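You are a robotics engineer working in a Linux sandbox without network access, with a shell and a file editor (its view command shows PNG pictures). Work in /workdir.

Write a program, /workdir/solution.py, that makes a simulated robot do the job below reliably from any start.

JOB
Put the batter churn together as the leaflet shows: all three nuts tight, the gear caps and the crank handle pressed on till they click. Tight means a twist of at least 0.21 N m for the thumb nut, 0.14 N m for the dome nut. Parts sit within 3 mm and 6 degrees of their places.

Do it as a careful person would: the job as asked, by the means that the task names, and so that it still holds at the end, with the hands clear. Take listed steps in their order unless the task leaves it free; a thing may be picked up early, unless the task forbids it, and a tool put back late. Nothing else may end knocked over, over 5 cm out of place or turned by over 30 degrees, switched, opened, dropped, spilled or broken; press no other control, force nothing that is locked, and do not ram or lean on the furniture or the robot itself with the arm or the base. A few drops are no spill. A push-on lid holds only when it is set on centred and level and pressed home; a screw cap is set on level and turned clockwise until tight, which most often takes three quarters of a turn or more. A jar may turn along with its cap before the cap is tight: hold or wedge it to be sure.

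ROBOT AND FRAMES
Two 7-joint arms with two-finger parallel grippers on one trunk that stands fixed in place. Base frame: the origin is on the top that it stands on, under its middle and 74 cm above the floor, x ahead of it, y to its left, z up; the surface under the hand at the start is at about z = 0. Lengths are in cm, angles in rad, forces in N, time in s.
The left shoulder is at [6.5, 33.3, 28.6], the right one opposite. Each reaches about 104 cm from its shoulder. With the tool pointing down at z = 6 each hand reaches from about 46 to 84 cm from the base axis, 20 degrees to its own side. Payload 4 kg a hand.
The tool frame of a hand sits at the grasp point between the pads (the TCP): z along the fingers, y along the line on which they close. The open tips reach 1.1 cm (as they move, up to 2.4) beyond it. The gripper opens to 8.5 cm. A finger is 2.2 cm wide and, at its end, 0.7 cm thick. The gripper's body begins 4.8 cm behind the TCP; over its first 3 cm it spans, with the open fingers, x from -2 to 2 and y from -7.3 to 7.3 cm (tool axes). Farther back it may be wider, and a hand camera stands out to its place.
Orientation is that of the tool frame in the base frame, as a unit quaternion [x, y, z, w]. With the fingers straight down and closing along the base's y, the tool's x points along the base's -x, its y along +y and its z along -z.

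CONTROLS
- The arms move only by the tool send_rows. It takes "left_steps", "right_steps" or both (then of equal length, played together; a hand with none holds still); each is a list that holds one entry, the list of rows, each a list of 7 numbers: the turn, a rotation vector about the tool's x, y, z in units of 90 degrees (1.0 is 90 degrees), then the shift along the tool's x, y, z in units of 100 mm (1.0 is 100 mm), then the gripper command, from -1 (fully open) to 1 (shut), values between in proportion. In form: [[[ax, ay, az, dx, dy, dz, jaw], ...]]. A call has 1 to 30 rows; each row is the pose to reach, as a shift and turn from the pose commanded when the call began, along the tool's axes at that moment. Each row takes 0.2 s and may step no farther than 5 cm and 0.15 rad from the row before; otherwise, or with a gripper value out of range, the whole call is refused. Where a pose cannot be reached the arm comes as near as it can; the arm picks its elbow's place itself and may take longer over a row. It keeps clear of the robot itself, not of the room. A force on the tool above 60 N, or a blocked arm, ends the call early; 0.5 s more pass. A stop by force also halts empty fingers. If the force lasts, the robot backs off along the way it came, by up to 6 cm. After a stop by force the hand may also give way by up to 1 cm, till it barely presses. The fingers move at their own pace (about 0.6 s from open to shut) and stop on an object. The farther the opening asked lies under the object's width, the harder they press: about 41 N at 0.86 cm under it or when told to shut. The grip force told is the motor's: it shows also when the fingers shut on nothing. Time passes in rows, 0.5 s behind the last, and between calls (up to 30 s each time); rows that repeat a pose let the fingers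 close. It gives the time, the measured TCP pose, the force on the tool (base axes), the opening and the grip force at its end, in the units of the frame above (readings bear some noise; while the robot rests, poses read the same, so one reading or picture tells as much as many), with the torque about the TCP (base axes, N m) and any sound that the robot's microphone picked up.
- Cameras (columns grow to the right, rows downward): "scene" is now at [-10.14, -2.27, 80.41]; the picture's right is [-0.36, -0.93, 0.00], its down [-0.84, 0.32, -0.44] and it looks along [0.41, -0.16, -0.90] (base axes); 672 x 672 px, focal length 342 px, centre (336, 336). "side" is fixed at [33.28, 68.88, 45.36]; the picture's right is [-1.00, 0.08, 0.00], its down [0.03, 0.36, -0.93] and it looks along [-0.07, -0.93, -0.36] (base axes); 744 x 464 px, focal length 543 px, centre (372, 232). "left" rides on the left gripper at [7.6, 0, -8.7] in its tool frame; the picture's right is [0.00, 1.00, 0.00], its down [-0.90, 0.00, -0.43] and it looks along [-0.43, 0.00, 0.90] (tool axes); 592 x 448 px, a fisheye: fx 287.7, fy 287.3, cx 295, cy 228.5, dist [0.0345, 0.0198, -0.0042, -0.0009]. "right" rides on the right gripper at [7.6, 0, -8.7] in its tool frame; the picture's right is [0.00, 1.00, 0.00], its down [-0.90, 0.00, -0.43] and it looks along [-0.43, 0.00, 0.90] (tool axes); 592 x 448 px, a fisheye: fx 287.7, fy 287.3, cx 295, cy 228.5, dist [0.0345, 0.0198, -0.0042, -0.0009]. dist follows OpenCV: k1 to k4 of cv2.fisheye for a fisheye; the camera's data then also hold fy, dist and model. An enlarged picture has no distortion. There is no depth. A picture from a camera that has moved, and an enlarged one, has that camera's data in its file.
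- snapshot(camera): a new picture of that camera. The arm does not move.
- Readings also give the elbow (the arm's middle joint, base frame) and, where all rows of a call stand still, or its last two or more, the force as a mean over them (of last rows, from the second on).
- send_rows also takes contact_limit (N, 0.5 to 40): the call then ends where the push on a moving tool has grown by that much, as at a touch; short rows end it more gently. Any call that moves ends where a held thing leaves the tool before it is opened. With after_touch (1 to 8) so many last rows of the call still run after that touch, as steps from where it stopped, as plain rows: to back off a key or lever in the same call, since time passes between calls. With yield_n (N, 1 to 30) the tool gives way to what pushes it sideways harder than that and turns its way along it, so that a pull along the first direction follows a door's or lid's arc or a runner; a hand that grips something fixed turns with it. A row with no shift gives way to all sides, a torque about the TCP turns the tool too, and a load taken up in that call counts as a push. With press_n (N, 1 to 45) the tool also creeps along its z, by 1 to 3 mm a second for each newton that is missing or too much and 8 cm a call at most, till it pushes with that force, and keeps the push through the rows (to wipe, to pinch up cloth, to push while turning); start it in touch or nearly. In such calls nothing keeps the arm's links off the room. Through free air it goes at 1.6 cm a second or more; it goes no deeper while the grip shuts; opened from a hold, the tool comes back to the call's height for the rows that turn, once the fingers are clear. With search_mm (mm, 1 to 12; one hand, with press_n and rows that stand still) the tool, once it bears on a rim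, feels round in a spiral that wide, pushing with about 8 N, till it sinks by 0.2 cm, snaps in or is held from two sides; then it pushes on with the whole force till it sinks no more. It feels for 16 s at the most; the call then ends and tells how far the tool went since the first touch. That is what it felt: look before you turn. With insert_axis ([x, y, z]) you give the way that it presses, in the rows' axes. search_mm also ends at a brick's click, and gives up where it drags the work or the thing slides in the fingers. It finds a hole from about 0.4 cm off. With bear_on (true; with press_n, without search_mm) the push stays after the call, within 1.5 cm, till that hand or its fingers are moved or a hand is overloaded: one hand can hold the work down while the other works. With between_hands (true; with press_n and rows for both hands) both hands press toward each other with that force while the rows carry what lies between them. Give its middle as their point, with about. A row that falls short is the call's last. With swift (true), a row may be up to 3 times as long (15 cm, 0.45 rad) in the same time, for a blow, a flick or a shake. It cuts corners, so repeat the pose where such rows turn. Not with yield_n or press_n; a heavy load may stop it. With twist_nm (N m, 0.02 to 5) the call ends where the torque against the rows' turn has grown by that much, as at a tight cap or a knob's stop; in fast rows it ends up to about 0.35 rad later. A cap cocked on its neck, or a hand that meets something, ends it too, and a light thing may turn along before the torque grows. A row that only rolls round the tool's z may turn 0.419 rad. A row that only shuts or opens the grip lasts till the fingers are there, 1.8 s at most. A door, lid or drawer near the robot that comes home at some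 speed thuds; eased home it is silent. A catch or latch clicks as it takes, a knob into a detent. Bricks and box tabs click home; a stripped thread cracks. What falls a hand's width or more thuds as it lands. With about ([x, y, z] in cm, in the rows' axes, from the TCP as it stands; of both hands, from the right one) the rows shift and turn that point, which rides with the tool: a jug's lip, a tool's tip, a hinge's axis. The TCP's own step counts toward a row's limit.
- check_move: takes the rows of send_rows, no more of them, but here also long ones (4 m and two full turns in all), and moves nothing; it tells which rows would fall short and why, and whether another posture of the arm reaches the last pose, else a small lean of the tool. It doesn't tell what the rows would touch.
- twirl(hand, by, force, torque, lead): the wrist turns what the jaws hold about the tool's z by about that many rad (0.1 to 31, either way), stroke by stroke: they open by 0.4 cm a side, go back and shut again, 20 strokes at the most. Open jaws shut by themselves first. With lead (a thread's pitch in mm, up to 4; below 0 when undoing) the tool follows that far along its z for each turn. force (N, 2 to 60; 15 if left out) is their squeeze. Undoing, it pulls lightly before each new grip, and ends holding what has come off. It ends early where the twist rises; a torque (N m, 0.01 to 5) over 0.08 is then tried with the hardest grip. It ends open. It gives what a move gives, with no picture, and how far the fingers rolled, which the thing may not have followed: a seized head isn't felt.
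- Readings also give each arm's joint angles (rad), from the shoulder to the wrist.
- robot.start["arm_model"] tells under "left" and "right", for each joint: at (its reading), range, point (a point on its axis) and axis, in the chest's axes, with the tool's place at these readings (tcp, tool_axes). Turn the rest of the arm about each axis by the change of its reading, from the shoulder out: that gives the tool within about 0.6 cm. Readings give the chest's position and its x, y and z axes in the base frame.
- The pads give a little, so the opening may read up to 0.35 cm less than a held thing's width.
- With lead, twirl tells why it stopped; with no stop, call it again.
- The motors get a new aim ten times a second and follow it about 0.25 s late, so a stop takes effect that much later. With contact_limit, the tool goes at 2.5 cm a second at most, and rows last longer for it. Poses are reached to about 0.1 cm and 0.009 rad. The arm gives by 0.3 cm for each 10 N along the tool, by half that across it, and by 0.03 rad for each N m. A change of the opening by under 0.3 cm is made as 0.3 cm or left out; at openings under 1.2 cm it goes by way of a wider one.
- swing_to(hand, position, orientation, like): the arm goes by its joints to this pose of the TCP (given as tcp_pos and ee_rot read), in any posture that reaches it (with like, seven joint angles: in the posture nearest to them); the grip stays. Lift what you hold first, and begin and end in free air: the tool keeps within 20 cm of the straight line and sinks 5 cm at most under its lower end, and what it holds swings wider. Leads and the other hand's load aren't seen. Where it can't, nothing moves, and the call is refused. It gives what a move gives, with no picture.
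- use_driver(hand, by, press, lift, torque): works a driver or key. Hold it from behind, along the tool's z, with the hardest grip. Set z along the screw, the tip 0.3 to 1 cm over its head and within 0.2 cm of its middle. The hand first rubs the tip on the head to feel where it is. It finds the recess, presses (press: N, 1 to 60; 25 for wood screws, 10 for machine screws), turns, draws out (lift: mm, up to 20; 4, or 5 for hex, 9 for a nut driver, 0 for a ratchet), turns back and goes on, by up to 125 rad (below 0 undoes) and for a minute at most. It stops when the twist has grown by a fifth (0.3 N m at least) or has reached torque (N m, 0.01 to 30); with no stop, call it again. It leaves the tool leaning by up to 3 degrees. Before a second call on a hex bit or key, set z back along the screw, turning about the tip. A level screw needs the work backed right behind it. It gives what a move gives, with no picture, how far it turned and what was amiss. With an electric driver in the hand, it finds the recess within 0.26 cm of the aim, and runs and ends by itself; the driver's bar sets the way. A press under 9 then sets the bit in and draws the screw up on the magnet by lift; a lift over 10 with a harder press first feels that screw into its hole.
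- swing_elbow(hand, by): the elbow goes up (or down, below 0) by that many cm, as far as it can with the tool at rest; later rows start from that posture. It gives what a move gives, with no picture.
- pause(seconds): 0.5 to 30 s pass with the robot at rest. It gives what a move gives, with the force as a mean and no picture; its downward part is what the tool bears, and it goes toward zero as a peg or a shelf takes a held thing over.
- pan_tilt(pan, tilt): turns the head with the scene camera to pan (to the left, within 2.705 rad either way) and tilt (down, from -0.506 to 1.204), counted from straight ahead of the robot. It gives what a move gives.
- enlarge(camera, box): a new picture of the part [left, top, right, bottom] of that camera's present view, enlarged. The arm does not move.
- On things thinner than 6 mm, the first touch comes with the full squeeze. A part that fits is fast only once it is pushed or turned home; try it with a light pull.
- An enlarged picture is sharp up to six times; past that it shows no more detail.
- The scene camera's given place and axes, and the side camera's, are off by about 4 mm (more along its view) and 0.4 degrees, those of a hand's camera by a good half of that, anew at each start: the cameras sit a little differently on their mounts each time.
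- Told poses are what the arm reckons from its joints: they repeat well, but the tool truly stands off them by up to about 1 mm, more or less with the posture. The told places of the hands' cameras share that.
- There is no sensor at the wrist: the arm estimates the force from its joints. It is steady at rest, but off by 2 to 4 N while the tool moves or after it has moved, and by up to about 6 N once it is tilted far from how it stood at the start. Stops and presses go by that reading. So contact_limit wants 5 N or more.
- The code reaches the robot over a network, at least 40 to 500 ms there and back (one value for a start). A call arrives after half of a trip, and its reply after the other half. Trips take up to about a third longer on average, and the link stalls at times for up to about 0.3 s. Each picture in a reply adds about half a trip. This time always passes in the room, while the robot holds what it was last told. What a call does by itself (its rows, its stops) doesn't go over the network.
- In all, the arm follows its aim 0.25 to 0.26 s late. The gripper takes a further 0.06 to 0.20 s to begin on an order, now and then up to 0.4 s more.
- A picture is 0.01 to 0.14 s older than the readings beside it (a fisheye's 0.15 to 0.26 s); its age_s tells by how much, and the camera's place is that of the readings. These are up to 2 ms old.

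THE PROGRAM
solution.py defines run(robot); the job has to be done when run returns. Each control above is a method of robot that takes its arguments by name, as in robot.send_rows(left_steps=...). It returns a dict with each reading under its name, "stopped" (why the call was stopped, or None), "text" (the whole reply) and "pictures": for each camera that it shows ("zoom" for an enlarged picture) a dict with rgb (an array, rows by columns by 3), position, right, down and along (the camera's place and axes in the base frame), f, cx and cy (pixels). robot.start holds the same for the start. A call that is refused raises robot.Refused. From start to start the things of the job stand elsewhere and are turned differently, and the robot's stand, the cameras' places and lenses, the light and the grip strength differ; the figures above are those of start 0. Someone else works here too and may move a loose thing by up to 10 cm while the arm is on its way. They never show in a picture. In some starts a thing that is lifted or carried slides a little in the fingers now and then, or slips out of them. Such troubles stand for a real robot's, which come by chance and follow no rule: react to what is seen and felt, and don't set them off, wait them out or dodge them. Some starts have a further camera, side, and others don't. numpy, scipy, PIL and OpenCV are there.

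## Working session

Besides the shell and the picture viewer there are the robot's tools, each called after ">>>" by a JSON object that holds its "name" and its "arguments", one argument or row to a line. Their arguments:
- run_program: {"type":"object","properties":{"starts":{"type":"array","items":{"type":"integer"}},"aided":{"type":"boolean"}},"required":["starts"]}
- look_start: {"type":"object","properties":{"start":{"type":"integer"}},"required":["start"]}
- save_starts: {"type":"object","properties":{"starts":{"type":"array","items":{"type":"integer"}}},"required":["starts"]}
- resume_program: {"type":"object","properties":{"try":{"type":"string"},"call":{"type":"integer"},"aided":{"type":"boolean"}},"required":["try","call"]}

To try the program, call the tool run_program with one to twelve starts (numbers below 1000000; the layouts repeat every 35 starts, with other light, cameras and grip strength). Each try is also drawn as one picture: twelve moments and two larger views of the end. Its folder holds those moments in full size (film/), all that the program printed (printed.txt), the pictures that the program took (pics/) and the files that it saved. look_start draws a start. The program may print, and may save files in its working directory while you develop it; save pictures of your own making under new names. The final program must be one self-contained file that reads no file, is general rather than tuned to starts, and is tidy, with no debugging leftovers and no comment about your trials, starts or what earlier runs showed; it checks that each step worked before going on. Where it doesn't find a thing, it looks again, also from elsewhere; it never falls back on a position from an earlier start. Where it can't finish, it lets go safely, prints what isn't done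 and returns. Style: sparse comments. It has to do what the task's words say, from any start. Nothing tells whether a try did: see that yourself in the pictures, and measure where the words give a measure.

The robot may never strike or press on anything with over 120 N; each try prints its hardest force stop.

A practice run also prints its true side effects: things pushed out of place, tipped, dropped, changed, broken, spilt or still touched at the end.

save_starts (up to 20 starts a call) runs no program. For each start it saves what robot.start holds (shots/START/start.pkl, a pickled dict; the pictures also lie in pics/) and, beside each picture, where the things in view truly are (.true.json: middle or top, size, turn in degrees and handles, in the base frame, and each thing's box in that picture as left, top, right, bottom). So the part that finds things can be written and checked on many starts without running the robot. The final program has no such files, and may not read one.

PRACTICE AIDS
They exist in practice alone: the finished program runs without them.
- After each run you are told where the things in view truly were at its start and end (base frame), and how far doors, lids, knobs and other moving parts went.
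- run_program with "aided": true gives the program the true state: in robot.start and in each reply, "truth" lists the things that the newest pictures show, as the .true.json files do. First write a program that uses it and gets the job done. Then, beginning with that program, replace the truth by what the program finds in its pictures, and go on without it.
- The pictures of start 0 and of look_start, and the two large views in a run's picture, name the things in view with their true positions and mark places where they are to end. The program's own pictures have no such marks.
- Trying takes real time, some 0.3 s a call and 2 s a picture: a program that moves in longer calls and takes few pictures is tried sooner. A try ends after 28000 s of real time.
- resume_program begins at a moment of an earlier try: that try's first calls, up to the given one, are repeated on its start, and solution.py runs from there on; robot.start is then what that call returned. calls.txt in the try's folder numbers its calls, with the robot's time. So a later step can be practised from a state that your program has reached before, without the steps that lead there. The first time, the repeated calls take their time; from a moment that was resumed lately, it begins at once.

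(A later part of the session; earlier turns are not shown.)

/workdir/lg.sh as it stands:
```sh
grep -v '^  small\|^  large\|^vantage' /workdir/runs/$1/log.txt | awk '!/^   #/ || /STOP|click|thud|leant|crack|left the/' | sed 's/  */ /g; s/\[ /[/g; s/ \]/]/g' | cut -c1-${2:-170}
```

>>> {"name": "resume_program", "arguments": {
  "try": "009_start0",
  "call": 100
}}

```text
start 0: the program ran to its end; ended at 299 s after 87 calls; force stops 0; side effects: none; picture: runs/010_start0/film.png
truly, at the start (base frame, cm): churn foot middle [26.6, -16.4, 6.3], turned 82.0 degrees; steel mixing bowl middle [46.1, 12.8, 3.8], turned -68.0 degrees; churn bridge middle [18.4, 11.5, 4.1], turned -150.0 degrees; wire beater middle [44.0, -14.0, 1.8], turned 98.0 degrees; bowl wiper middle [44.5, -54.1, 5.3], turned -88.0 degrees; small gear middle [26.2, -43.6, 1.3], turned -105.0 degrees; wire beater middle [43.2, -28.0, 1.8], turned 133.0 degrees; bowl wiper middle [44.7, -59.6, 5.3], turned -88.0 degrees; small gear middle [24.7, -49.0, 1.3], turned -105.0 degrees; large gear middle [31.3, -56.8, 2.7], turned -105.0 degrees; crank arm middle [26.8, -64.9, 1.7], turned -105.0 degrees; gear cap middle [31.3, -44.9, 1.1], turned -105.0 degrees; thumb nut middle [23.3, -54.4, 1.0], turned -105.0 degrees; gear cap middle [30.0, -49.8, 1.1], turned -105.0 degrees; thumb nut middle [21.8, -60.0, 1.0], turned -105.0 degrees; crank handle middle [20.4, -65.5, 2.2], turned -105.0 degrees
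truly, at the end (base frame, cm): churn foot middle [26.6, -16.4, 6.3], turned 82.0 degrees; steel mixing bowl middle [26.6, -16.3, 5.2], turned -113.0 degrees; churn bridge middle [26.7, -16.4, 13.9], turned -98.0 degrees; wire beater middle [44.0, -14.0, 1.8], turned 98.0 degrees; bowl wiper middle [44.5, -54.1, 5.3], turned -88.0 degrees; small gear middle [26.2, -43.6, 1.3], turned -105.0 degrees; wire beater middle [43.2, -28.0, 1.8], turned 133.0 degrees; bowl wiper middle [44.7, -59.6, 5.3], turned -88.0 degrees; small gear middle [24.7, -49.0, 1.3], turned -105.0 degrees; large gear middle [31.3, -56.8, 2.7], turned -105.0 degrees; crank arm middle [26.8, -64.9, 1.7], turned -105.0 degrees; gear cap middle [31.3, -44.9, 1.1], turned -105.0 degrees; thumb nut middle [23.3, -54.4, 1.0], turned -105.0 degrees; gear cap middle [30.0, -49.8, 1.1], turned -105.0 degrees; thumb nut middle [21.8, -60.0, 1.0], turned -105.0 degrees; crank handle middle [20.4, -65.5, 2.2], turned -105.0 degrees
```

```bash
cd /workdir && ls runs | tail -1; sh lg.sh $(ls runs | tail -1)
```

```text
010_start0
===== bowl left 0.09 lean 0.12 [46.32 12.96 4.57]
far bowl 2 0.58 138 [-0.3 -0.12 0.01 0. -0. 0.04]
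near 3 0.64 251 [46.02 12.85 -0.02] tilt 0.004 sd [0.18 0.16 0.44]
grip 0.27 [0.02 -0.01 0.07 0. -0. 0.]
held 4 0.82 83 [0.01 0.32 -0.05 0.01 0.01 -0.01] free 0.87 [0.06 0.15 -1.17 0.07 0. -0.03]
track 5 0.86 176 [0.04 -0.59 -0.02 -0.01 0. -0.02]
seat 6 0.72 220 [-0.04 0.63 0.32 -0. 0. 0.] sd [0.04 0.16 0.06]
held 10 0.78 85 [-0. 0.21 -0.04 -0.02 0.02 -0.] free 0.83 [0.02 -0.19 -1.35 0.05 0.01 -0.01]
lined [-0.03 0.04 0.51 0.02 -0.01 -0.03]
 #35 t232 l send_ 10r j1.00 {'contact_limit': 7} [33.0, -11.45, 8.9] F [0.8, -1.2, -1.9] w 0.27 36.3 STOP stopped in row 10 (left hand): the force on the tool changed by 
inserted 0.15 [-0.25 -0.27 -1.54 0. 0.04 0.]
confirm 11 0.74 118 [0.36 0.18 1.1 0.03 0.02 0.] [26.67 -16.35 1.49]
CHECKPOINT bowl call 39 real 172
===== bridge left 0.05 lean 0.0 [18.58 11.48 3.8]
far bridge 12 0.87 362 [-0.1 0.06 0.23 -0. 0. -0.01]
near 17 0.71 687 [18.51 11.52 1.57] tilt 0.032 sd [0.04 0.03 0.09]
grip 0.8 [0.04 0. 0.04 0. 0.01 0.]
held 18 0.72 243 [-0.02 0.08 -0.08 -0.03 -0.06 0.03] free 0.72 [0.02 0.07 -0.14 -0.03 -0.06 0.03]
track 21 0.78 239 [0.35 -0.38 -0.03 -0. -0. 0.03]
seat 22 0.69 243 [-0.42 0.96 0.28 0. -0.01 -0.01] sd [0.08 0.05 0.08]
held 26 0.71 245 [-0.11 0.38 -0.12 0.01 0.01 0.1] free 0.7 [-0.06 0.37 -0.2 0.01 0.01 0.1]
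lined [-0.46 -0.14 -0.15 0.01 0.01 0.02]
inserted -0.036 [0.75 0.33 0.37 -0.01 0.01 0.02]
confirm 29 0.78 286 [0.39 0.17 0.01 0.03 -0.02 0.01] [26.63 -16.4 11.39]
CHECKPOINT bridge call 87 real 247
real 247 cpu 8 calls 87 pics 30
```

```bash
cd /workdir && ls && wc -l src/* && cat src/a_geometry.py src/b_shapes.py
```

```text
__pycache__
build.sh
ed.py
lg.sh
lib.py
m1.py
m2.py
m3.py
mont.py
off.py
pics
runs
shots
solution.py
src
start0
tr.py
   87 src/a_geometry.py
  296 src/b_shapes.py
  266 src/c_vision.py
  177 src/d_arm.py
  228 src/e_world.py
  113 src/f_plan.py
  109 src/g_robot.py
  244 src/h_job.py
    7 src/x_job.py
   76 src/x_lib.py
    5 src/x_survey.py
   62 src/z_debug.py
 1670 total
"""Assembles the batter churn with two arms and their hand cameras. Lengths in cm, angles in rad."""
import itertools

import cv2
import numpy as np
from scipy.sparse.csgraph import dijkstra
from scipy.spatial import ConvexHull, cKDTree
from scipy.spatial.transform import Rotation

PI = np.pi
X, Y, UP = np.eye(3)


class Trouble(Exception):
    """A step did not work out."""


# ---------------------------------------------------------------- poses

def wrap(angle, period=2 * PI):
    return (angle + period / 2) % period - period / 2


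def unit(v):
    return v / (np.linalg.norm(v, axis=-1, keepdims=True) + 1e-12)


def frame(position=(0, 0, 0), axes=None):
    pose = np.eye(4)
    pose[:3, 3] = position
    if axes is not None:
        pose[:3, :3] = axes
    return pose


def shift(x=0.0, y=0.0, z=0.0):
    return frame((x, y, z))


def turn(axis, angle):
    return frame(axes=cv2.Rodrigues(np.asarray(axis, float) * angle)[0])


def twist(six):
    return frame(six[:3], cv2.Rodrigues(np.array(six[3:6], float))[0])


def six_of(pose):
    return np.r_[pose[:3, 3], Rotation.from_matrix(pose[:3, :3]).as_rotvec()]


def inverse(pose):
    return frame(-pose[:3, :3].T @ pose[:3, 3], pose[:3, :3].T)


def apply(pose, points):
    return np.asarray(points, float) @ pose[:3, :3].T + pose[:3, 3]


def upright(position, yaw=0.0):
    return frame(position) @ turn(UP, yaw)


def along(position, z_axis, x_hint):
    z = unit(np.asarray(z_axis, float))
    y = unit(np.cross(z, x_hint))
    return frame(position, np.column_stack([np.cross(y, z), y, z]))


def yaw_of(pose):
    return np.arctan2(pose[1, 0], pose[0, 0])


def tilt_of(pose):
    return np.arccos(np.clip(pose[2, 2], -1, 1))


def heading(angle):
    return np.array([np.cos(angle), np.sin(angle), 0.0])


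def apart(a, b):
    return np.linalg.norm(np.asarray(a)[:2] - np.asarray(b)[:2])


DOWN = frame(axes=np.diag([1.0, -1.0, -1.0]))


# ---------------------------------------------------------------- shapes

# How a face differs from what lies beside it, as a direction in log RGB.
ANY = (0, 0, 0)
LIGHT = (0.58, 0.58, 0.58)
DARK = (-0.58, -0.58, -0.58)
RED = (0.8, -0.6, -0.2)
GREEN = (-0.9, 0.7, 0.2)
BRASS = (0.4, 0.4, -0.8)
PALE = (-0.7, 0.2, 0.7)
UNSEEN = (np.nan,) * 3


def ring(radius, count=24):
    angles = np.arange(count) * 2 * PI / count
    return radius * np.column_stack([np.cos(angles), np.sin(angles)])


def oblong(half_x, half_y, corner=0.0):
    if not corner:
        return np.array([(1, 1), (-1, 1), (-1, -1), (1, -1)]) * (half_x, half_y)
    return np.array([oblong(half_x - corner, half_y - corner)[k] + corner * heading((k + j / 4) * PI / 2)[:2]
                     for k in range(4) for j in range(5)])


def toothed(root, tip, count):
    steps = ((-0.29, root), (-0.16, tip), (0.16, tip), (0.29, root))
    return np.array([radius * heading((k + part) * 2 * PI / count)[:2] for k in range(count) for part, radius in steps])


def lifted(outline, z, at=(0, 0)):
    return np.column_stack([outline + at, np.full(len(outline), float(z))])


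class Shape:
    """A rigid thing as edges to look for, convex solids that hide edges, and points to keep clear of.

    An edge row holds a point, its tangent, the normals of its two faces, and
    its contrast as an outline and as a crease.
    """

    def __init__(self, spacing=0.25):
        self.spacing = spacing
        self.edges = np.zeros((0, 6, 3))
        self.cloud = np.zeros((0, 3))
        self.cones = []
        self.solids = []

    def edge(self, a, b, face, other, outline=ANY, crease=ANY):
        count = max(1, int(np.linalg.norm(b - a) / self.spacing))
        rows = [(a + (b - a) * (k + 1) / (count + 1), unit(b - a), face, other, outline, crease) for k in range(count)]
        self.edges = np.concatenate([self.edges, np.array(rows, float)])
        return self

    def rim(self, outline, z, at=(0, 0), tones=(ANY, ANY), hole=False, under=False, slope=0.0):
        corners = lifted(outline, z, at)
        for a, b in zip(corners, np.roll(corners, -1, 0)):
            side = unit(np.cross(b - a, UP)) * (-1 if hole else 1)
            self.edge(a, b, -UP if under else UP, unit(side + slope * UP), *tones)
        return self

    def circle(self, radius, z, at=(0, 0), **options):
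        count = int(np.clip(2 * PI * radius / self.spacing, 16, 72))
        return self.rim(ring(radius / np.cos(PI / count), count), z, at, **options)

    def solid(self, corners):
        hull = ConvexHull(corners)
        self.solids.append(np.unique(hull.equations.round(4), axis=0))
        points = []
        for a, b, c in corners[hull.simplices]:
            n = int(max(np.linalg.norm(b - a), np.linalg.norm(c - a), np.linalg.norm(c - b)) / (3 * self.spacing)) + 1
            i, j = np.triu_indices(n + 1)
            points.append(a + np.outer(i, b - a) / n + np.outer(n - j, c - a) / n)
        points = np.concatenate(points)
        keep = np.unique(np.round(points / (2 * self.spacing)), axis=0, return_index=True)[1]
        self.cloud = np.concatenate([self.cloud, points[keep]])
        return self

    def slab(self, outline, z0, z1, at=(0, 0)):
        return self.solid(np.concatenate([lifted(outline, z0, at), lifted(outline, z1, at)]))

    def tube(self, a, b, radius):
        length = np.linalg.norm(np.subtract(b, a))
        rings = [lifted(ring(share * radius, 10), z) for share, z in
                 ((0.6, -0.9 * radius), (1.03, -0.3 * radius), (1.03, length + 0.3 * radius), (0.6, length + 0.9 * radius))]
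        return self.solid(apply(along(a, np.subtract(b, a), (1, 0.3, 0.1)), np.concatenate(rings)))

    def prism(self, outline, z0, z1, at=(0, 0), tone=ANY, crease=LIGHT, base=True, uprights=False):
        self.slab(outline, z0, z1, at).rim(outline, z1, at, (tone, crease))
        if base:
            self.rim(outline, z0, at, (tone, UNSEEN), under=True)
        if uprights:
            low = lifted(outline, z0, at)
            sides = unit(np.cross(np.roll(low, -1, 0) - low, UP))
            for corner, face, other in zip(low, sides, np.roll(sides, 1, 0)):
                self.edge(corner, corner + (z1 - z0) * UP, face, other, tone, UNSEEN)
        return self

    def rod(self, a, b, r0, r1, tone=ANY):
        self.cones.append((np.array(a, float), np.array(b, float), r0, r1, tone))
        return self

    def cone(self, z0, z1, r0, r1=None, at=(0, 0), tone=ANY, top=LIGHT, base=True, sides=True):
        r1 = r0 if r1 is None else r1
        slope = (r0 - r1) / (z1 - z0)
        self.solid(np.concatenate([lifted(ring(r0, 16), z0, at), lifted(ring(r1, 16), z1, at)]))
        if sides:
            self.rod((*at, z0), (*at, z1), r0, r1, tone)
        if top is not None:
            self.circle(r1, z1, at, tones=(tone, top), slope=slope)
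        if base:
            self.circle(r0, z0, at, tones=(tone, ANY), under=True, slope=slope)
        return self

    def moved(self, pose):
        copy = Shape(self.spacing)
        copy.edges = self.edges.copy()
        copy.edges[:, 0] = apply(pose, self.edges[:, 0])
        copy.edges[:, 1:4] = self.edges[:, 1:4] @ pose[:3, :3].T
        copy.cloud = apply(pose, self.cloud)
        copy.cones = [(apply(pose, a), apply(pose, b), *rest) for a, b, *rest in self.cones]
        copy.solids = [planes @ inverse(pose) for planes in self.solids]
        return copy

    def __add__(self, other):
        both = Shape(self.spacing)
        both.edges = np.concatenate([self.edges, other.edges])
        both.cloud = np.concatenate([self.cloud, other.cloud])
        both.cones, both.solids = self.cones + other.cones, self.solids + other.solids
        return both

    def hides(self, points, eye, inset=0.03):
        hidden = np.zeros(len(points), bool)
        for planes in self.solids:
            depth = points @ planes[:, :3].T + planes[:, 3] + inset
            rate = (eye - points) @ planes[:, :3].T
            cross = -depth / np.where(abs(rate) < 1e-9, 1e-9, rate)
            enter = np.where(rate <= -1e-9, cross, 0).max(1)
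            leave = np.where(rate > -1e-9, cross, 1).min(1)
            hidden |= enter < leave
        return hidden

    def seen_from(self, eye):
        """Rows of point, tangent, outward direction and contrast for the edges that show."""
        point, tangent, face, other, outline, crease = self.edges.transpose(1, 0, 2)
        sight = unit(eye - point)
        first, second = (face * sight).sum(1), (other * sight).sum(1)
        both = ((first > 0) & (second > 0))[:, None]
        tone = np.where(both & (second > 0.06)[:, None], crease, outline)
        rows = [np.stack([point, tangent, np.where(both, other, face + other), tone], 1)[(first > 0) | (second > 0)]]
        for a, b, r0, r1, tone in self.cones:
            length, axis = np.linalg.norm(b - a), unit(b - a)
            rise = (eye - a) @ axis
            across = eye - a - rise * axis
            cosine = (r0 + (r1 - r0) * rise / length) / (np.linalg.norm(across) + 1e-9)
            if abs(cosine) > 0.95:
                continue
            count = max(1, int(length / self.spacing))
            for sign in (1, -1):
                out = cosine * unit(across) + sign * np.sqrt(1 - cosine ** 2) * np.cross(axis, unit(across))
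                start, run = a + r0 * out, b - a + (r1 - r0) * out
                rows.append(np.array([(start + run * (k + 1) / (count + 1), unit(run), out, tone) for k in range(count)]))
        rows = np.concatenate(rows)
        rows = rows[~np.isnan(rows[:, 3, 0])]
        return rows[~self.hides(rows[:, 0], eye)]


# Places on the foot, and on the bridge as counted from the middle of its top.
POST_X, FOOT_TOP, BRIDGE_TOP, STUD_TOP = 10.8, 1.2, 11.4, 12.5
BEATER_X, SLOT_X, GEAR_Z, CAP_Z, CRANK_Z, DOME_Z, PIN_TOP = 3.4, 6.3, 0.7, 2.5, 4.1, 5.3, 6.2
CRANK_REACH, CRANK_THICK = 5.75, 1.1
SMALL_TEETH, LARGE_TEETH = 16, 29
TRAY_TOP, LEAFLET_DEPTH = 0.4, 21.0


def stud_shape():
    shape = Shape(0.1).cone(0, 0.97, 0.4, top=None, base=False).cone(0.97, 1.1, 0.4, 0.3, top=ANY, base=False, sides=False)
    return shape


def foot_shape():
    shape = Shape(0.6).prism(oblong(13, 7.5, 2.5), 0, FOOT_TOP, tone=RED, crease=UNSEEN, base=False)
    for x in (POST_X, -POST_X):
        post = Shape(0.15).circle(1.0, 10.2, (x, 0), tones=(PALE, PALE)).slab(ring(0.4, 8), 10.2, STUD_TOP - 0.1, (x, 0))
        shape = shape + post.circle(0.3, STUD_TOP, (x, 0)) + Shape(0.3).slab(ring(1.0, 16), FOOT_TOP, 10.2, (x, 0))
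    return shape


def bowl_shape():
    shape = Shape(0.5).circle(8.24, 7.6, slope=-9).circle(5.84, 0.22, tones=(ANY, ANY))
    for k in range(16):
        a, b = heading(k * PI / 8), heading((k + 1) * PI / 8)
        shape.solid(np.array([r * side + z * UP for side in (a, b) for r, z in ((7.3, 2), (7.4, 2), (8.0, 7.5), (8.2, 7.5))]))
    return shape


def bridge_shape():
    shape = Shape(0.7).prism(oblong(12.5, 2.7, 1.3), -1.2, 0, tone=RED, crease=UNSEEN)
    fine = Shape(0.25).cone(0, GEAR_Z, 0.9, tone=PALE, top=PALE, base=False, sides=False)
    fine.slab(ring(0.4, 12), GEAR_Z, DOME_Z).slab(ring(0.3, 8), DOME_Z, PIN_TOP - 0.1).circle(0.2, PIN_TOP)
    for sign in (1, -1):
        fine.circle(0.475, 0, (sign * POST_X, 0), tones=(ANY, LIGHT), hole=True)
        fine.circle(1.65, 0, (sign * BEATER_X, 0), tones=(RED, LIGHT), hole=True)
        fine.rim(oblong(0.76, 0.28), 0, (sign * SLOT_X, 0), (ANY, LIGHT), hole=True)
    return fine + shape


def thumb_nut_shape():
    shape = Shape(0.2).cone(0, 1.2, 1.31, tone=BRASS, top=LIGHT)
    return shape.circle(0.43, 1.2, tones=(ANY, LIGHT), hole=True)


def wiper_shape():
    head = Shape(0.2).prism(oblong(0.87, 0.77, 0.18), 0, 1.97, tone=GREEN, crease=UNSEEN, uprights=True)
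    blade = Shape(0.3).prism(oblong(0.7, 0.22), -7.4, 0.1, tone=GREEN, crease=UNSEEN, base=False, uprights=True)
    return head + blade + Shape(0.1).rim(oblong(0.7, 0.22), -7.4, tones=(GREEN, UNSEEN), under=True)


def beater_shape():
    shape = Shape(0.22).cone(0, 0.7, 1.9, top=ANY).cone(-0.95, 0, 1.6, top=None, base=False)
    shape.cone(-1.2, -0.95, 1.43, 1.6, top=None).cone(-3.3, -1.2, 0.25, top=None, base=False)
    shape.prism(oblong(0.325, 0.325), 0.7, CAP_Z, crease=ANY, base=False, uprights=True)
    return shape.cone(CAP_Z, 3.15, 0.28, top=ANY, base=False)


def cage_shape():
    shape = Shape(0.4)
    wire = ((0.3, -3.3), (1.35, -4.9), (1.35, -7.5), (0.85, -8.5), (0, -8.75))
    for k in range(4):
        bends = [r * heading(k * PI / 2) + z * UP for r, z in wire]
        for a, b in zip(bends[:3], bends[1:]):
            shape.rod(a, b, 0.08, 0.08)
        shape.cloud = np.concatenate([shape.cloud, bends])
    return shape


def small_gear_shape():
    shape = Shape(0.1).rim(oblong(0.4, 0.4), 1.8, tones=(LIGHT, LIGHT), hole=True)
    shape.rim(toothed(1.11, 1.28, SMALL_TEETH), 1.8, tones=(ANY, LIGHT))
    return shape + Shape(0.2).slab(ring(1.12, 16), 0, 1.8)


def large_gear_shape():
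    shape = Shape(0.2).slab(ring(2.1, 20), 0, 1.4).rim(toothed(2.09, 2.26, LARGE_TEETH), 1.4, tones=(ANY, LIGHT))
    shape.cone(1.4, 3.4, 1.25, top=ANY, base=False).prism(oblong(0.74, 0.74), 3.4, 4.5, base=False)
    return shape + Shape(0.12).circle(0.44, 4.5, tones=(LIGHT, LIGHT), hole=True)


def cap_shape():
    shape = Shape(0.15).cone(0, 1.0, 0.8, tone=DARK, top=UNSEEN)
    return shape.cone(1.0, 1.3, 0.8, 0.5, tone=DARK, base=False)


def crank_shape():
    half = [(6.7, 0.35), (6.05, 0.9), (0.8, 1.5), (-0.8, 1.5), (-1.5, 0.8)]
    outline = np.array(half + [(x, -y) for x, y in half[::-1]])
    shape = Shape(0.25).prism(outline, 0, CRANK_THICK, tone=RED, crease=UNSEEN)
    shape.slab(ring(0.33, 12), CRANK_THICK, 2.4, (CRANK_REACH, 0)).circle(0.27, 2.5, (CRANK_REACH, 0))
    return shape + Shape(0.15).rim(oblong(0.8, 0.8), CRANK_THICK, tones=(RED, LIGHT), hole=True)


def dome_nut_shape():
    return Shape(0.2).cone(0, 1.2, 1.25, top=ANY).cone(1.2, 1.8, 1.25, 0.8, top=ANY, base=False)


def handle_shape():
    shape = Shape(0.2).cone(0, 1.7, 0.9, 1.05, tone=DARK, top=None).cone(1.7, 2.55, 1.05, 1.24, tone=DARK, top=UNSEEN, base=False)
    return shape.cone(2.55, 3.3, 1.24, 1.11, tone=DARK, base=False).slab(ring(0.4, 8), 3.3, 3.6)


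def tray_shape():
    shape = Shape(0.7).rim(oblong(14.5, 8.3, 1.0), 0.8, tones=(PALE, PALE))
    shape.cloud = shape.edges[:, 0] * (0.99, 0.98, 1.15)
    return shape


def rack_shape():
    shape = Shape(0.3).slab(oblong(12, 2.75), 0, 4.0) + Shape(1.0).rim(oblong(12, 2.75), 4.0)
    for x in (-9.4, -2.2):
        shape.circle(1.6, 4.0, (x, 0), tones=(LIGHT, LIGHT), hole=True)
    return shape


def leaflet_shape():
    corners = np.array([(0, 21.2, 0.1), (0, -21.2, 0.1), (15.4, -21.2, 26.9), (15.4, 21.2, 26.9)])
    shape, face = Shape(0.6), unit(np.array([-26.8, 0, 15.4]))
    shape.solid(np.r_[corners, corners[2:] + 3 * X, corners[:2] + LEAFLET_DEPTH * X])
    for a, b in ((corners[0], corners[1]), (corners[1], corners[1:3].mean(0)), (corners[::3].mean(0), corners[0])):
        shape.edge(a, b, face, unit(np.cross(face, a - b)), PALE, PALE)
    return shape


def mast_shape():
    shape = Shape(0.8).slab(ring(5.8, 12), 0, 9).slab(oblong(8, 2.8), 8.5, 12.5)
    return shape.tube((-0.6, 0, 13), (-16.5, 0, 73), 2.5).tube((-16, 0, 77), (-13, 0, 85), 8)
```

```bash
cd /workdir && cat src/c_vision.py
```

```text
# ---------------------------------------------------------------- seeing

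CAMERA_LEAN = 0.4447
MOUNT = frame((7.57, 0, -8.7)) @ turn(Y, -CAMERA_LEAN) @ turn(UP, PI / 2)


def tip_reach(opening):
    return 2.4 - 5.7 * (1 - np.sqrt(1 - ((opening / 2 - 0.5) / 5.7) ** 2))


def hand_boxes(opening):
    """The gripper as boxes (low corner, high corner) in the tool frame, for one side of y."""
    gap, tip = opening / 2, tip_reach(opening)
    return np.array([
        [(-1.1, gap, tip - 1.8), (1.1, gap + 0.8, tip)],
        [(-1.15, gap, tip - 3.8), (1.15, gap + 1.5, tip - 1.8)],
        [(-1.95, gap * 0.8, tip - 5.5), (1.95, gap + 2.9, tip - 3.8)],
        [(-2.0, 0, -8.0), (2.0, 4.9 + gap * 0.57, min(tip - 5.5, -4.8))],
        [(-3.2, 0, -14.0), (3.2, 3.8, -7.0)],
        [(-5.8, 0, -11.5), (-3.0, 1.8, -7.0)],
        [(3.0, 0, -12.0), (9.7, 1.6, -7.6)],
        [(0.0, 0, -15.8), (8.2, 4.7, -12.3)]])


def finger_shape(opening):
    shape = Shape()
    for (low, high), flip in itertools.product(hand_boxes(opening)[:5], (1, -1)):
        shape.solids.append(np.column_stack([np.r_[np.eye(3), -np.eye(3)] * (1, flip, 1), np.r_[-high, low]]))
    return shape


class View:
    """A hand camera's picture with the place it was taken from."""

    def __init__(self, picture, tool, mount, opening, arms=None):
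        self.rgb, self.tool, self.opening = np.ascontiguousarray(picture["rgb"]), tool, opening
        self.focal = np.array([picture["f"], picture.get("fy", picture["f"])])
        self.centre = np.array([picture["cx"], picture["cy"]])
        self.bend = picture["dist"] if picture.get("model") == "fisheye" else None
        self.size = np.array(self.rgb.shape[1::-1])
        self.smooth = cv2.GaussianBlur(self.rgb.astype(np.float32), (0, 0), 0.8)
        self.cache = {}
        self.pose = tool @ mount
        self.screen = finger_shape(opening).moved(tool) + (arms or Shape())

    @property
    def eye(self):
        return self.pose[:3, 3]

    def pixels(self, local):
        if self.bend is None:
            return self.centre + self.focal * local[..., :2] / np.maximum(local[..., 2:], 0.1)
        radius = np.linalg.norm(local[..., :2], axis=-1, keepdims=True) + 1e-9
        angle = np.arctan2(radius, local[..., 2:])
        return self.centre + self.focal * local[..., :2] / radius * angle * np.polyval([*self.bend[::-1], 1], angle ** 2)

    def project(self, points):
        return self.pixels(apply(inverse(self.pose), points))

    def shows(self, points, margin=4):
        uv = self.project(points)
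        inside = ((uv > margin) & (uv < self.size - 1 - margin)).all(1)
        if self.bend is not None:
            inside &= np.linalg.norm(uv - self.centre, axis=1) < 315 - margin
        inside[inside] = ~self.screen.hides(points[inside], self.eye, -0.06)
        return inside

    def scale(self, point):
        """Pixels per cm at a point."""
        local = apply(inverse(self.pose), point)
        distance = np.linalg.norm(local)
        return self.focal[0] / distance * (max(local[2] / distance, 0.5) ** -1.5 if self.bend is None else 1)

    def slopes(self, blur):
        level = int(np.clip(np.round(np.log2(max(blur, 1e-3) / 1.1)), 0, 4))
        if level not in self.cache:
            image = self.smooth
            for _ in range(level):
                image = cv2.pyrDown(image)
            image = cv2.GaussianBlur(np.log(image + 14), (0, 0), 0.8)
            self.cache[level] = [cv2.Sobel(image, -1, dx, 1 - dx, scale=0.4) for dx in (1, 0)]
        return 2 ** level, self.cache[level]

    def sight(self, shape, pose, cover=None):
        """The shape's edge points that show here, with their normals in the picture and their contrast."""
        rows = shape.seen_from(apply(inverse(pose), self.eye))
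        points = apply(pose, rows[:, 0])
        keep = self.shows(points)
        if cover is not None:
            keep &= ~cover.hides(points, self.eye, -0.04)
        rows = rows[keep]
        uv, ahead, out = (self.project(apply(pose, rows[:, 0] + 0.01 * step)) for step in (0, rows[:, 1], rows[:, 2]))
        normal = unit(ahead - uv)[:, ::-1] * (1, -1)
        normal *= np.where(((out - uv) * normal).sum(1) < 0, -1, 1)[:, None]
        return rows[:, 0], uv, normal, rows[:, 3]

    def nearest_edges(self, uv, normal, tone, reach):
        """How far along each normal the best edge lies, and how strong it is."""
        steps = np.arange(-reach - 1.5, reach + 1.6, 0.5)
        line = uv[:, None] + normal[:, None] * steps[:, None]
        profile = sum(sample(self.smooth, line + k * (normal[:, ::-1] * (1, -1))[:, None]) for k in (-1.5, 0, 1.5)) / 3
        level = cv2.blur(profile, (11, 1), borderType=cv2.BORDER_REPLICATE)[:, 2:-2] + 14
        strength = contrast((profile[:, :-4] - profile[:, 4:]) / level, tone[:, None])
        steps, rows = steps[2:-2], np.arange(len(uv))
        peaks = (strength[:, 1:-1] >= strength[:, :-2]) & (strength[:, 1:-1] >= strength[:, 2:])
        merit = peaks * np.sqrt(np.maximum(strength[:, 1:-1], 0)) * np.exp(-0.5 * (steps[1:-1] / (0.6 * reach)) ** 2)
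        k = merit.argmax(1) + 1
        before, peak, after = strength[rows, k - 1], strength[rows, k], strength[rows, k + 1]
        offset = steps[k] + 0.25 * np.clip((before - after) / np.minimum(before - 2 * peak + after, -1e-9), -1, 1)
        return offset, peak * peaks[rows, k - 1]


def sample(image, uv):
    uv = uv.astype(np.float32)
    return cv2.remap(image, uv[..., 0], uv[..., 1], cv2.INTER_LINEAR, borderMode=cv2.BORDER_REPLICATE)


def contrast(step, tone):
    return np.where(tone.any(-1), (step * tone).sum(-1), 0.8 * np.linalg.norm(step, axis=-1))


def lattice(reach, step, axes=(X, Y)):
    ticks = np.arange(-int(reach / step), int(reach / step) + 1) * step
    return np.array(list(itertools.product(ticks, repeat=len(axes)))) @ np.array(axes)


def scan(shape, views, poses, offsets, step, cover=None, keep=3):
    """Tries each pose at each offset; returns the few that match the edges in the views best."""
    results = []
    for pose in poses:
        total, count = np.zeros(len(offsets)), 6
        for view in views:
            points, _, normal, tone = view.sight(shape, pose, cover)
            if not len(points):
                continue
            some = np.unique(np.linspace(0, len(points) - 1, 120).astype(int))
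            points, normal, tone = apply(pose, points[some]), normal[some].astype(np.float32), tone[some]
            shrink, (across, down) = view.slopes(0.7 * step * view.scale(pose[:3, 3]))
            uv = view.project(points + offsets[:, None]) / shrink
            across, down = sample(across, uv), sample(down, uv)
            outward = contrast(-across * normal[:, :1] - down * normal[:, 1:], tone.astype(np.float32))
            sideways = 0.8 * np.linalg.norm(across * normal[:, 1:] - down * normal[:, :1], axis=-1)
            total += np.tanh((outward - 0.7 * sideways) / 0.2).sum(1)
            count += len(points)
        for _ in range(min(keep, 2)):
            best = total.argmax()
            results.append((total[best] / count, frame(offsets[best]) @ pose))
            total[np.linalg.norm(offsets - offsets[best], axis=1) < 2.5 * step] = -1e9
    return [pose for _, pose in sorted(results, key=lambda result: -result[0])[:keep]]


def matches(shape, view, pose, reach, cover=None):
    """Model points with the picture's edge points that belong to them."""
    points, uv, normal, tone = view.sight(shape, pose, cover)
    if not len(points):
        return points, uv, normal, np.zeros(0)
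    offset, strength = view.nearest_edges(uv, normal, tone, reach)
    return points, uv + normal * offset[:, None], normal, np.clip((strength - 0.025) / 0.06, 0, 1)


def solve(misses, values, spread, weight, softness, rounds=3):
    """Robust least squares on pixel misses, with the values drawn toward zero by their spread."""
    for _ in range(rounds):
        miss = misses(values)
        slope = np.column_stack([(misses(values + 1e-4 * step) - miss) / 1e-4 for step in np.eye(len(values))])
        trust = 0.25 * weight / (1 + (miss / softness) ** 2) / max(softness, 1) ** 2
        normal = slope.T @ (slope * trust[:, None]) + np.diag(spread ** -2.0)
        values = values - np.linalg.solve(normal, slope.T @ (trust * miss) + values / spread ** 2)
    return values, np.linalg.inv(normal)


class Fit:
    """A shape's pose refined on the edges in some views, with the share of its edges that were found."""

    def __init__(self, shape, views, pose, spread, reach=0.25, cover=None, prior=None):
        prior = pose if prior is None else prior
        spread, values = np.array(spread, float), six_of(inverse(prior) @ pose)
        self.pose, self.score, self.count, self.doubt = pose, 0.0, 0, spread
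        for share in (1, 0.7, 0.45, 0.3, 0.15, 0.1):
            reaches = [max(2.5, share * reach * view.scale(self.pose[:3, 3])) for view in views]
            found = [matches(shape, view, self.pose, r, cover) for view, r in zip(views, reaches)]
            weight = np.concatenate([match[3] for match in found])
            if len(weight) < 8:
                return

            def misses(values):
                placed = prior @ twist(values)
                return np.concatenate([((view.project(apply(placed, points)) - uv) * normal).sum(1)
                                       for view, (points, uv, normal, _) in zip(views, found)])

            values, doubt = solve(misses, values, spread, weight, max(0.8, np.mean(reaches) / 4), 2)
            self.pose, self.doubt = prior @ twist(values), np.sqrt(np.diag(doubt))
        slack = np.concatenate([np.full(len(match[3]), np.hypot(0.9, 0.012 * view.scale(self.pose[:3, 3])))
                                for view, match in zip(views, found)])
        self.count = len(weight)
        self.score = (weight * np.exp(-0.5 * (misses(values) / slack) ** 2)).sum() / (self.count + 4)


def locate(shape, views, poses, offsets, step, spread, cover=None, keep=3):
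    starts = scan(shape, views, poses, offsets, step, cover, keep)
    return max((Fit(shape, views, start, spread, 1.8 * step, cover) for start in starts), key=lambda fit: fit.score)



class Map:
    """One picture as seen from above, in brightness, redness and blueness against the table's wood."""
    CELL, HEIGHT = 0.3, 1.0
    XS, YS = np.arange(-6, 76, CELL), np.arange(-88, 80, CELL)
    POINTS = np.stack(np.broadcast_arrays(XS[:, None], YS, HEIGHT), -1)

    def __init__(self, view):
        self.view = view
        self.valid = view.shows(self.POINTS.reshape(-1, 3)).reshape(self.POINTS.shape[:2])
        red, green, blue = np.log(sample(view.smooth, view.project(self.POINTS)) + 6).transpose(2, 0, 1)
        tones = np.stack([green, red - green, blue - green], -1)
        seen = tones[self.valid]
        self.tones = tones - np.median(seen[seen[:, 2] < np.percentile(seen[:, 2], 20)], 0)
        self.tray = np.zeros_like(self.valid)

    def ground(self, cells):
        """The colour that prevails round each of these cells."""
        cells = cells & self.valid
        tones = np.where(cells[..., None], self.tones, np.median(self.tones[cells], 0) if cells.any() else 0)
        coarse = np.clip(tones[::3, ::3] * 60 + 128, 0, 255).astype(np.uint8)
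        return (cv2.resize(cv2.medianBlur(coarse, 9), cells.shape[::-1]) - 128.0) / 60

    def share(self, colour):
        light, red, blue = self.tones.transpose(2, 0, 1)
        grey = ramp(blue, 0.08, 0.2) * ramp(red, -0.03, -0.13) * ramp(red, -0.48, -0.38)
        if colour in ("white", "black"):
            around = np.where(self.tray[..., None], self.ground(self.tray), self.ground(~self.tray))
            odd = ramp(np.linalg.norm((self.tones - around) * (1, 1.5, 1.5), axis=-1), 0.08, 0.3)
            return grey * odd * (ramp(light, -0.6, -0.3) if colour == "white" else ramp(light, -0.15, -0.45))
        return {"red": ramp(red, 0.15, 0.35), "green": ramp(red, -0.36, -0.48) * ramp(blue, 0.35, 0.25),
                "brass": ramp(blue, -0.15, -0.35), "grey": grey, "wood": ramp(blue, 0.2, 0.1)}[colour]

    def patches(self, colour, half_x, half_y, free):
        """Poses of the patches of a colour and size that stand out in the free cells, the clearest first."""
        skip = 3 if half_x > 5 else 1
        share = np.where(self.valid & free, self.share(colour), 0.2 * ~self.valid)[::skip, ::skip].astype(np.float32)
        band, cell = min(half_y, 2.0), self.CELL * skip
        spots = lattice(np.hypot(half_x, half_y) + band, cell)
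        yaws = [0.0] if half_x == half_y else np.arange(0, PI, PI / 24)
        levels = []
        for yaw in yaws:
            beyond = np.linalg.norm(np.maximum(abs(apply(turn(UP, -yaw), spots)[:, :2]) - (half_x - band, half_y - band), 0), axis=1)
            inside, around = beyond < band, (beyond > 1.2 * band) & (beyond < 2 * band)
            kernel = inside / inside.sum() - 0.8 * around / around.sum()
            levels.append(cv2.filter2D(share, -1, kernel.reshape(round(len(spots) ** 0.5), -1)))
        level, reach = np.max(levels, 0), 2 * int(1.5 * half_y / cell) + 3
        peaks = (level >= cv2.dilate(level, np.ones((reach, reach), np.uint8))) & (level > 0.3)
        found = zip(level[peaks], self.POINTS[::skip, ::skip][peaks], np.argmax(levels, 0)[peaks])
        return [upright(point, yaws[k]) for _, point, k in sorted(found, key=lambda patch: -patch[0])]

    def right_edge(self):
        """The y at which the wood ends on the right, if that shows."""
        rows = self.valid & (self.XS[:, None] > 15) & (self.XS[:, None] < 65)
        wood = (self.share("wood") * rows).sum(0) / np.maximum(rows.sum(0), 1)
        rise = np.convolve(wood, np.r_[np.ones(6), 0, -np.ones(6)] / 6, "same")
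        rise *= (np.roll(rows.sum(0), 7) > 25) & (self.YS < -38) & (self.YS > -86)
        return self.YS[rise.argmax()] if rise.max() > 0.55 else None


def ramp(values, none, full):
    return np.clip((values - none) / (full - none), 0, 1)
```

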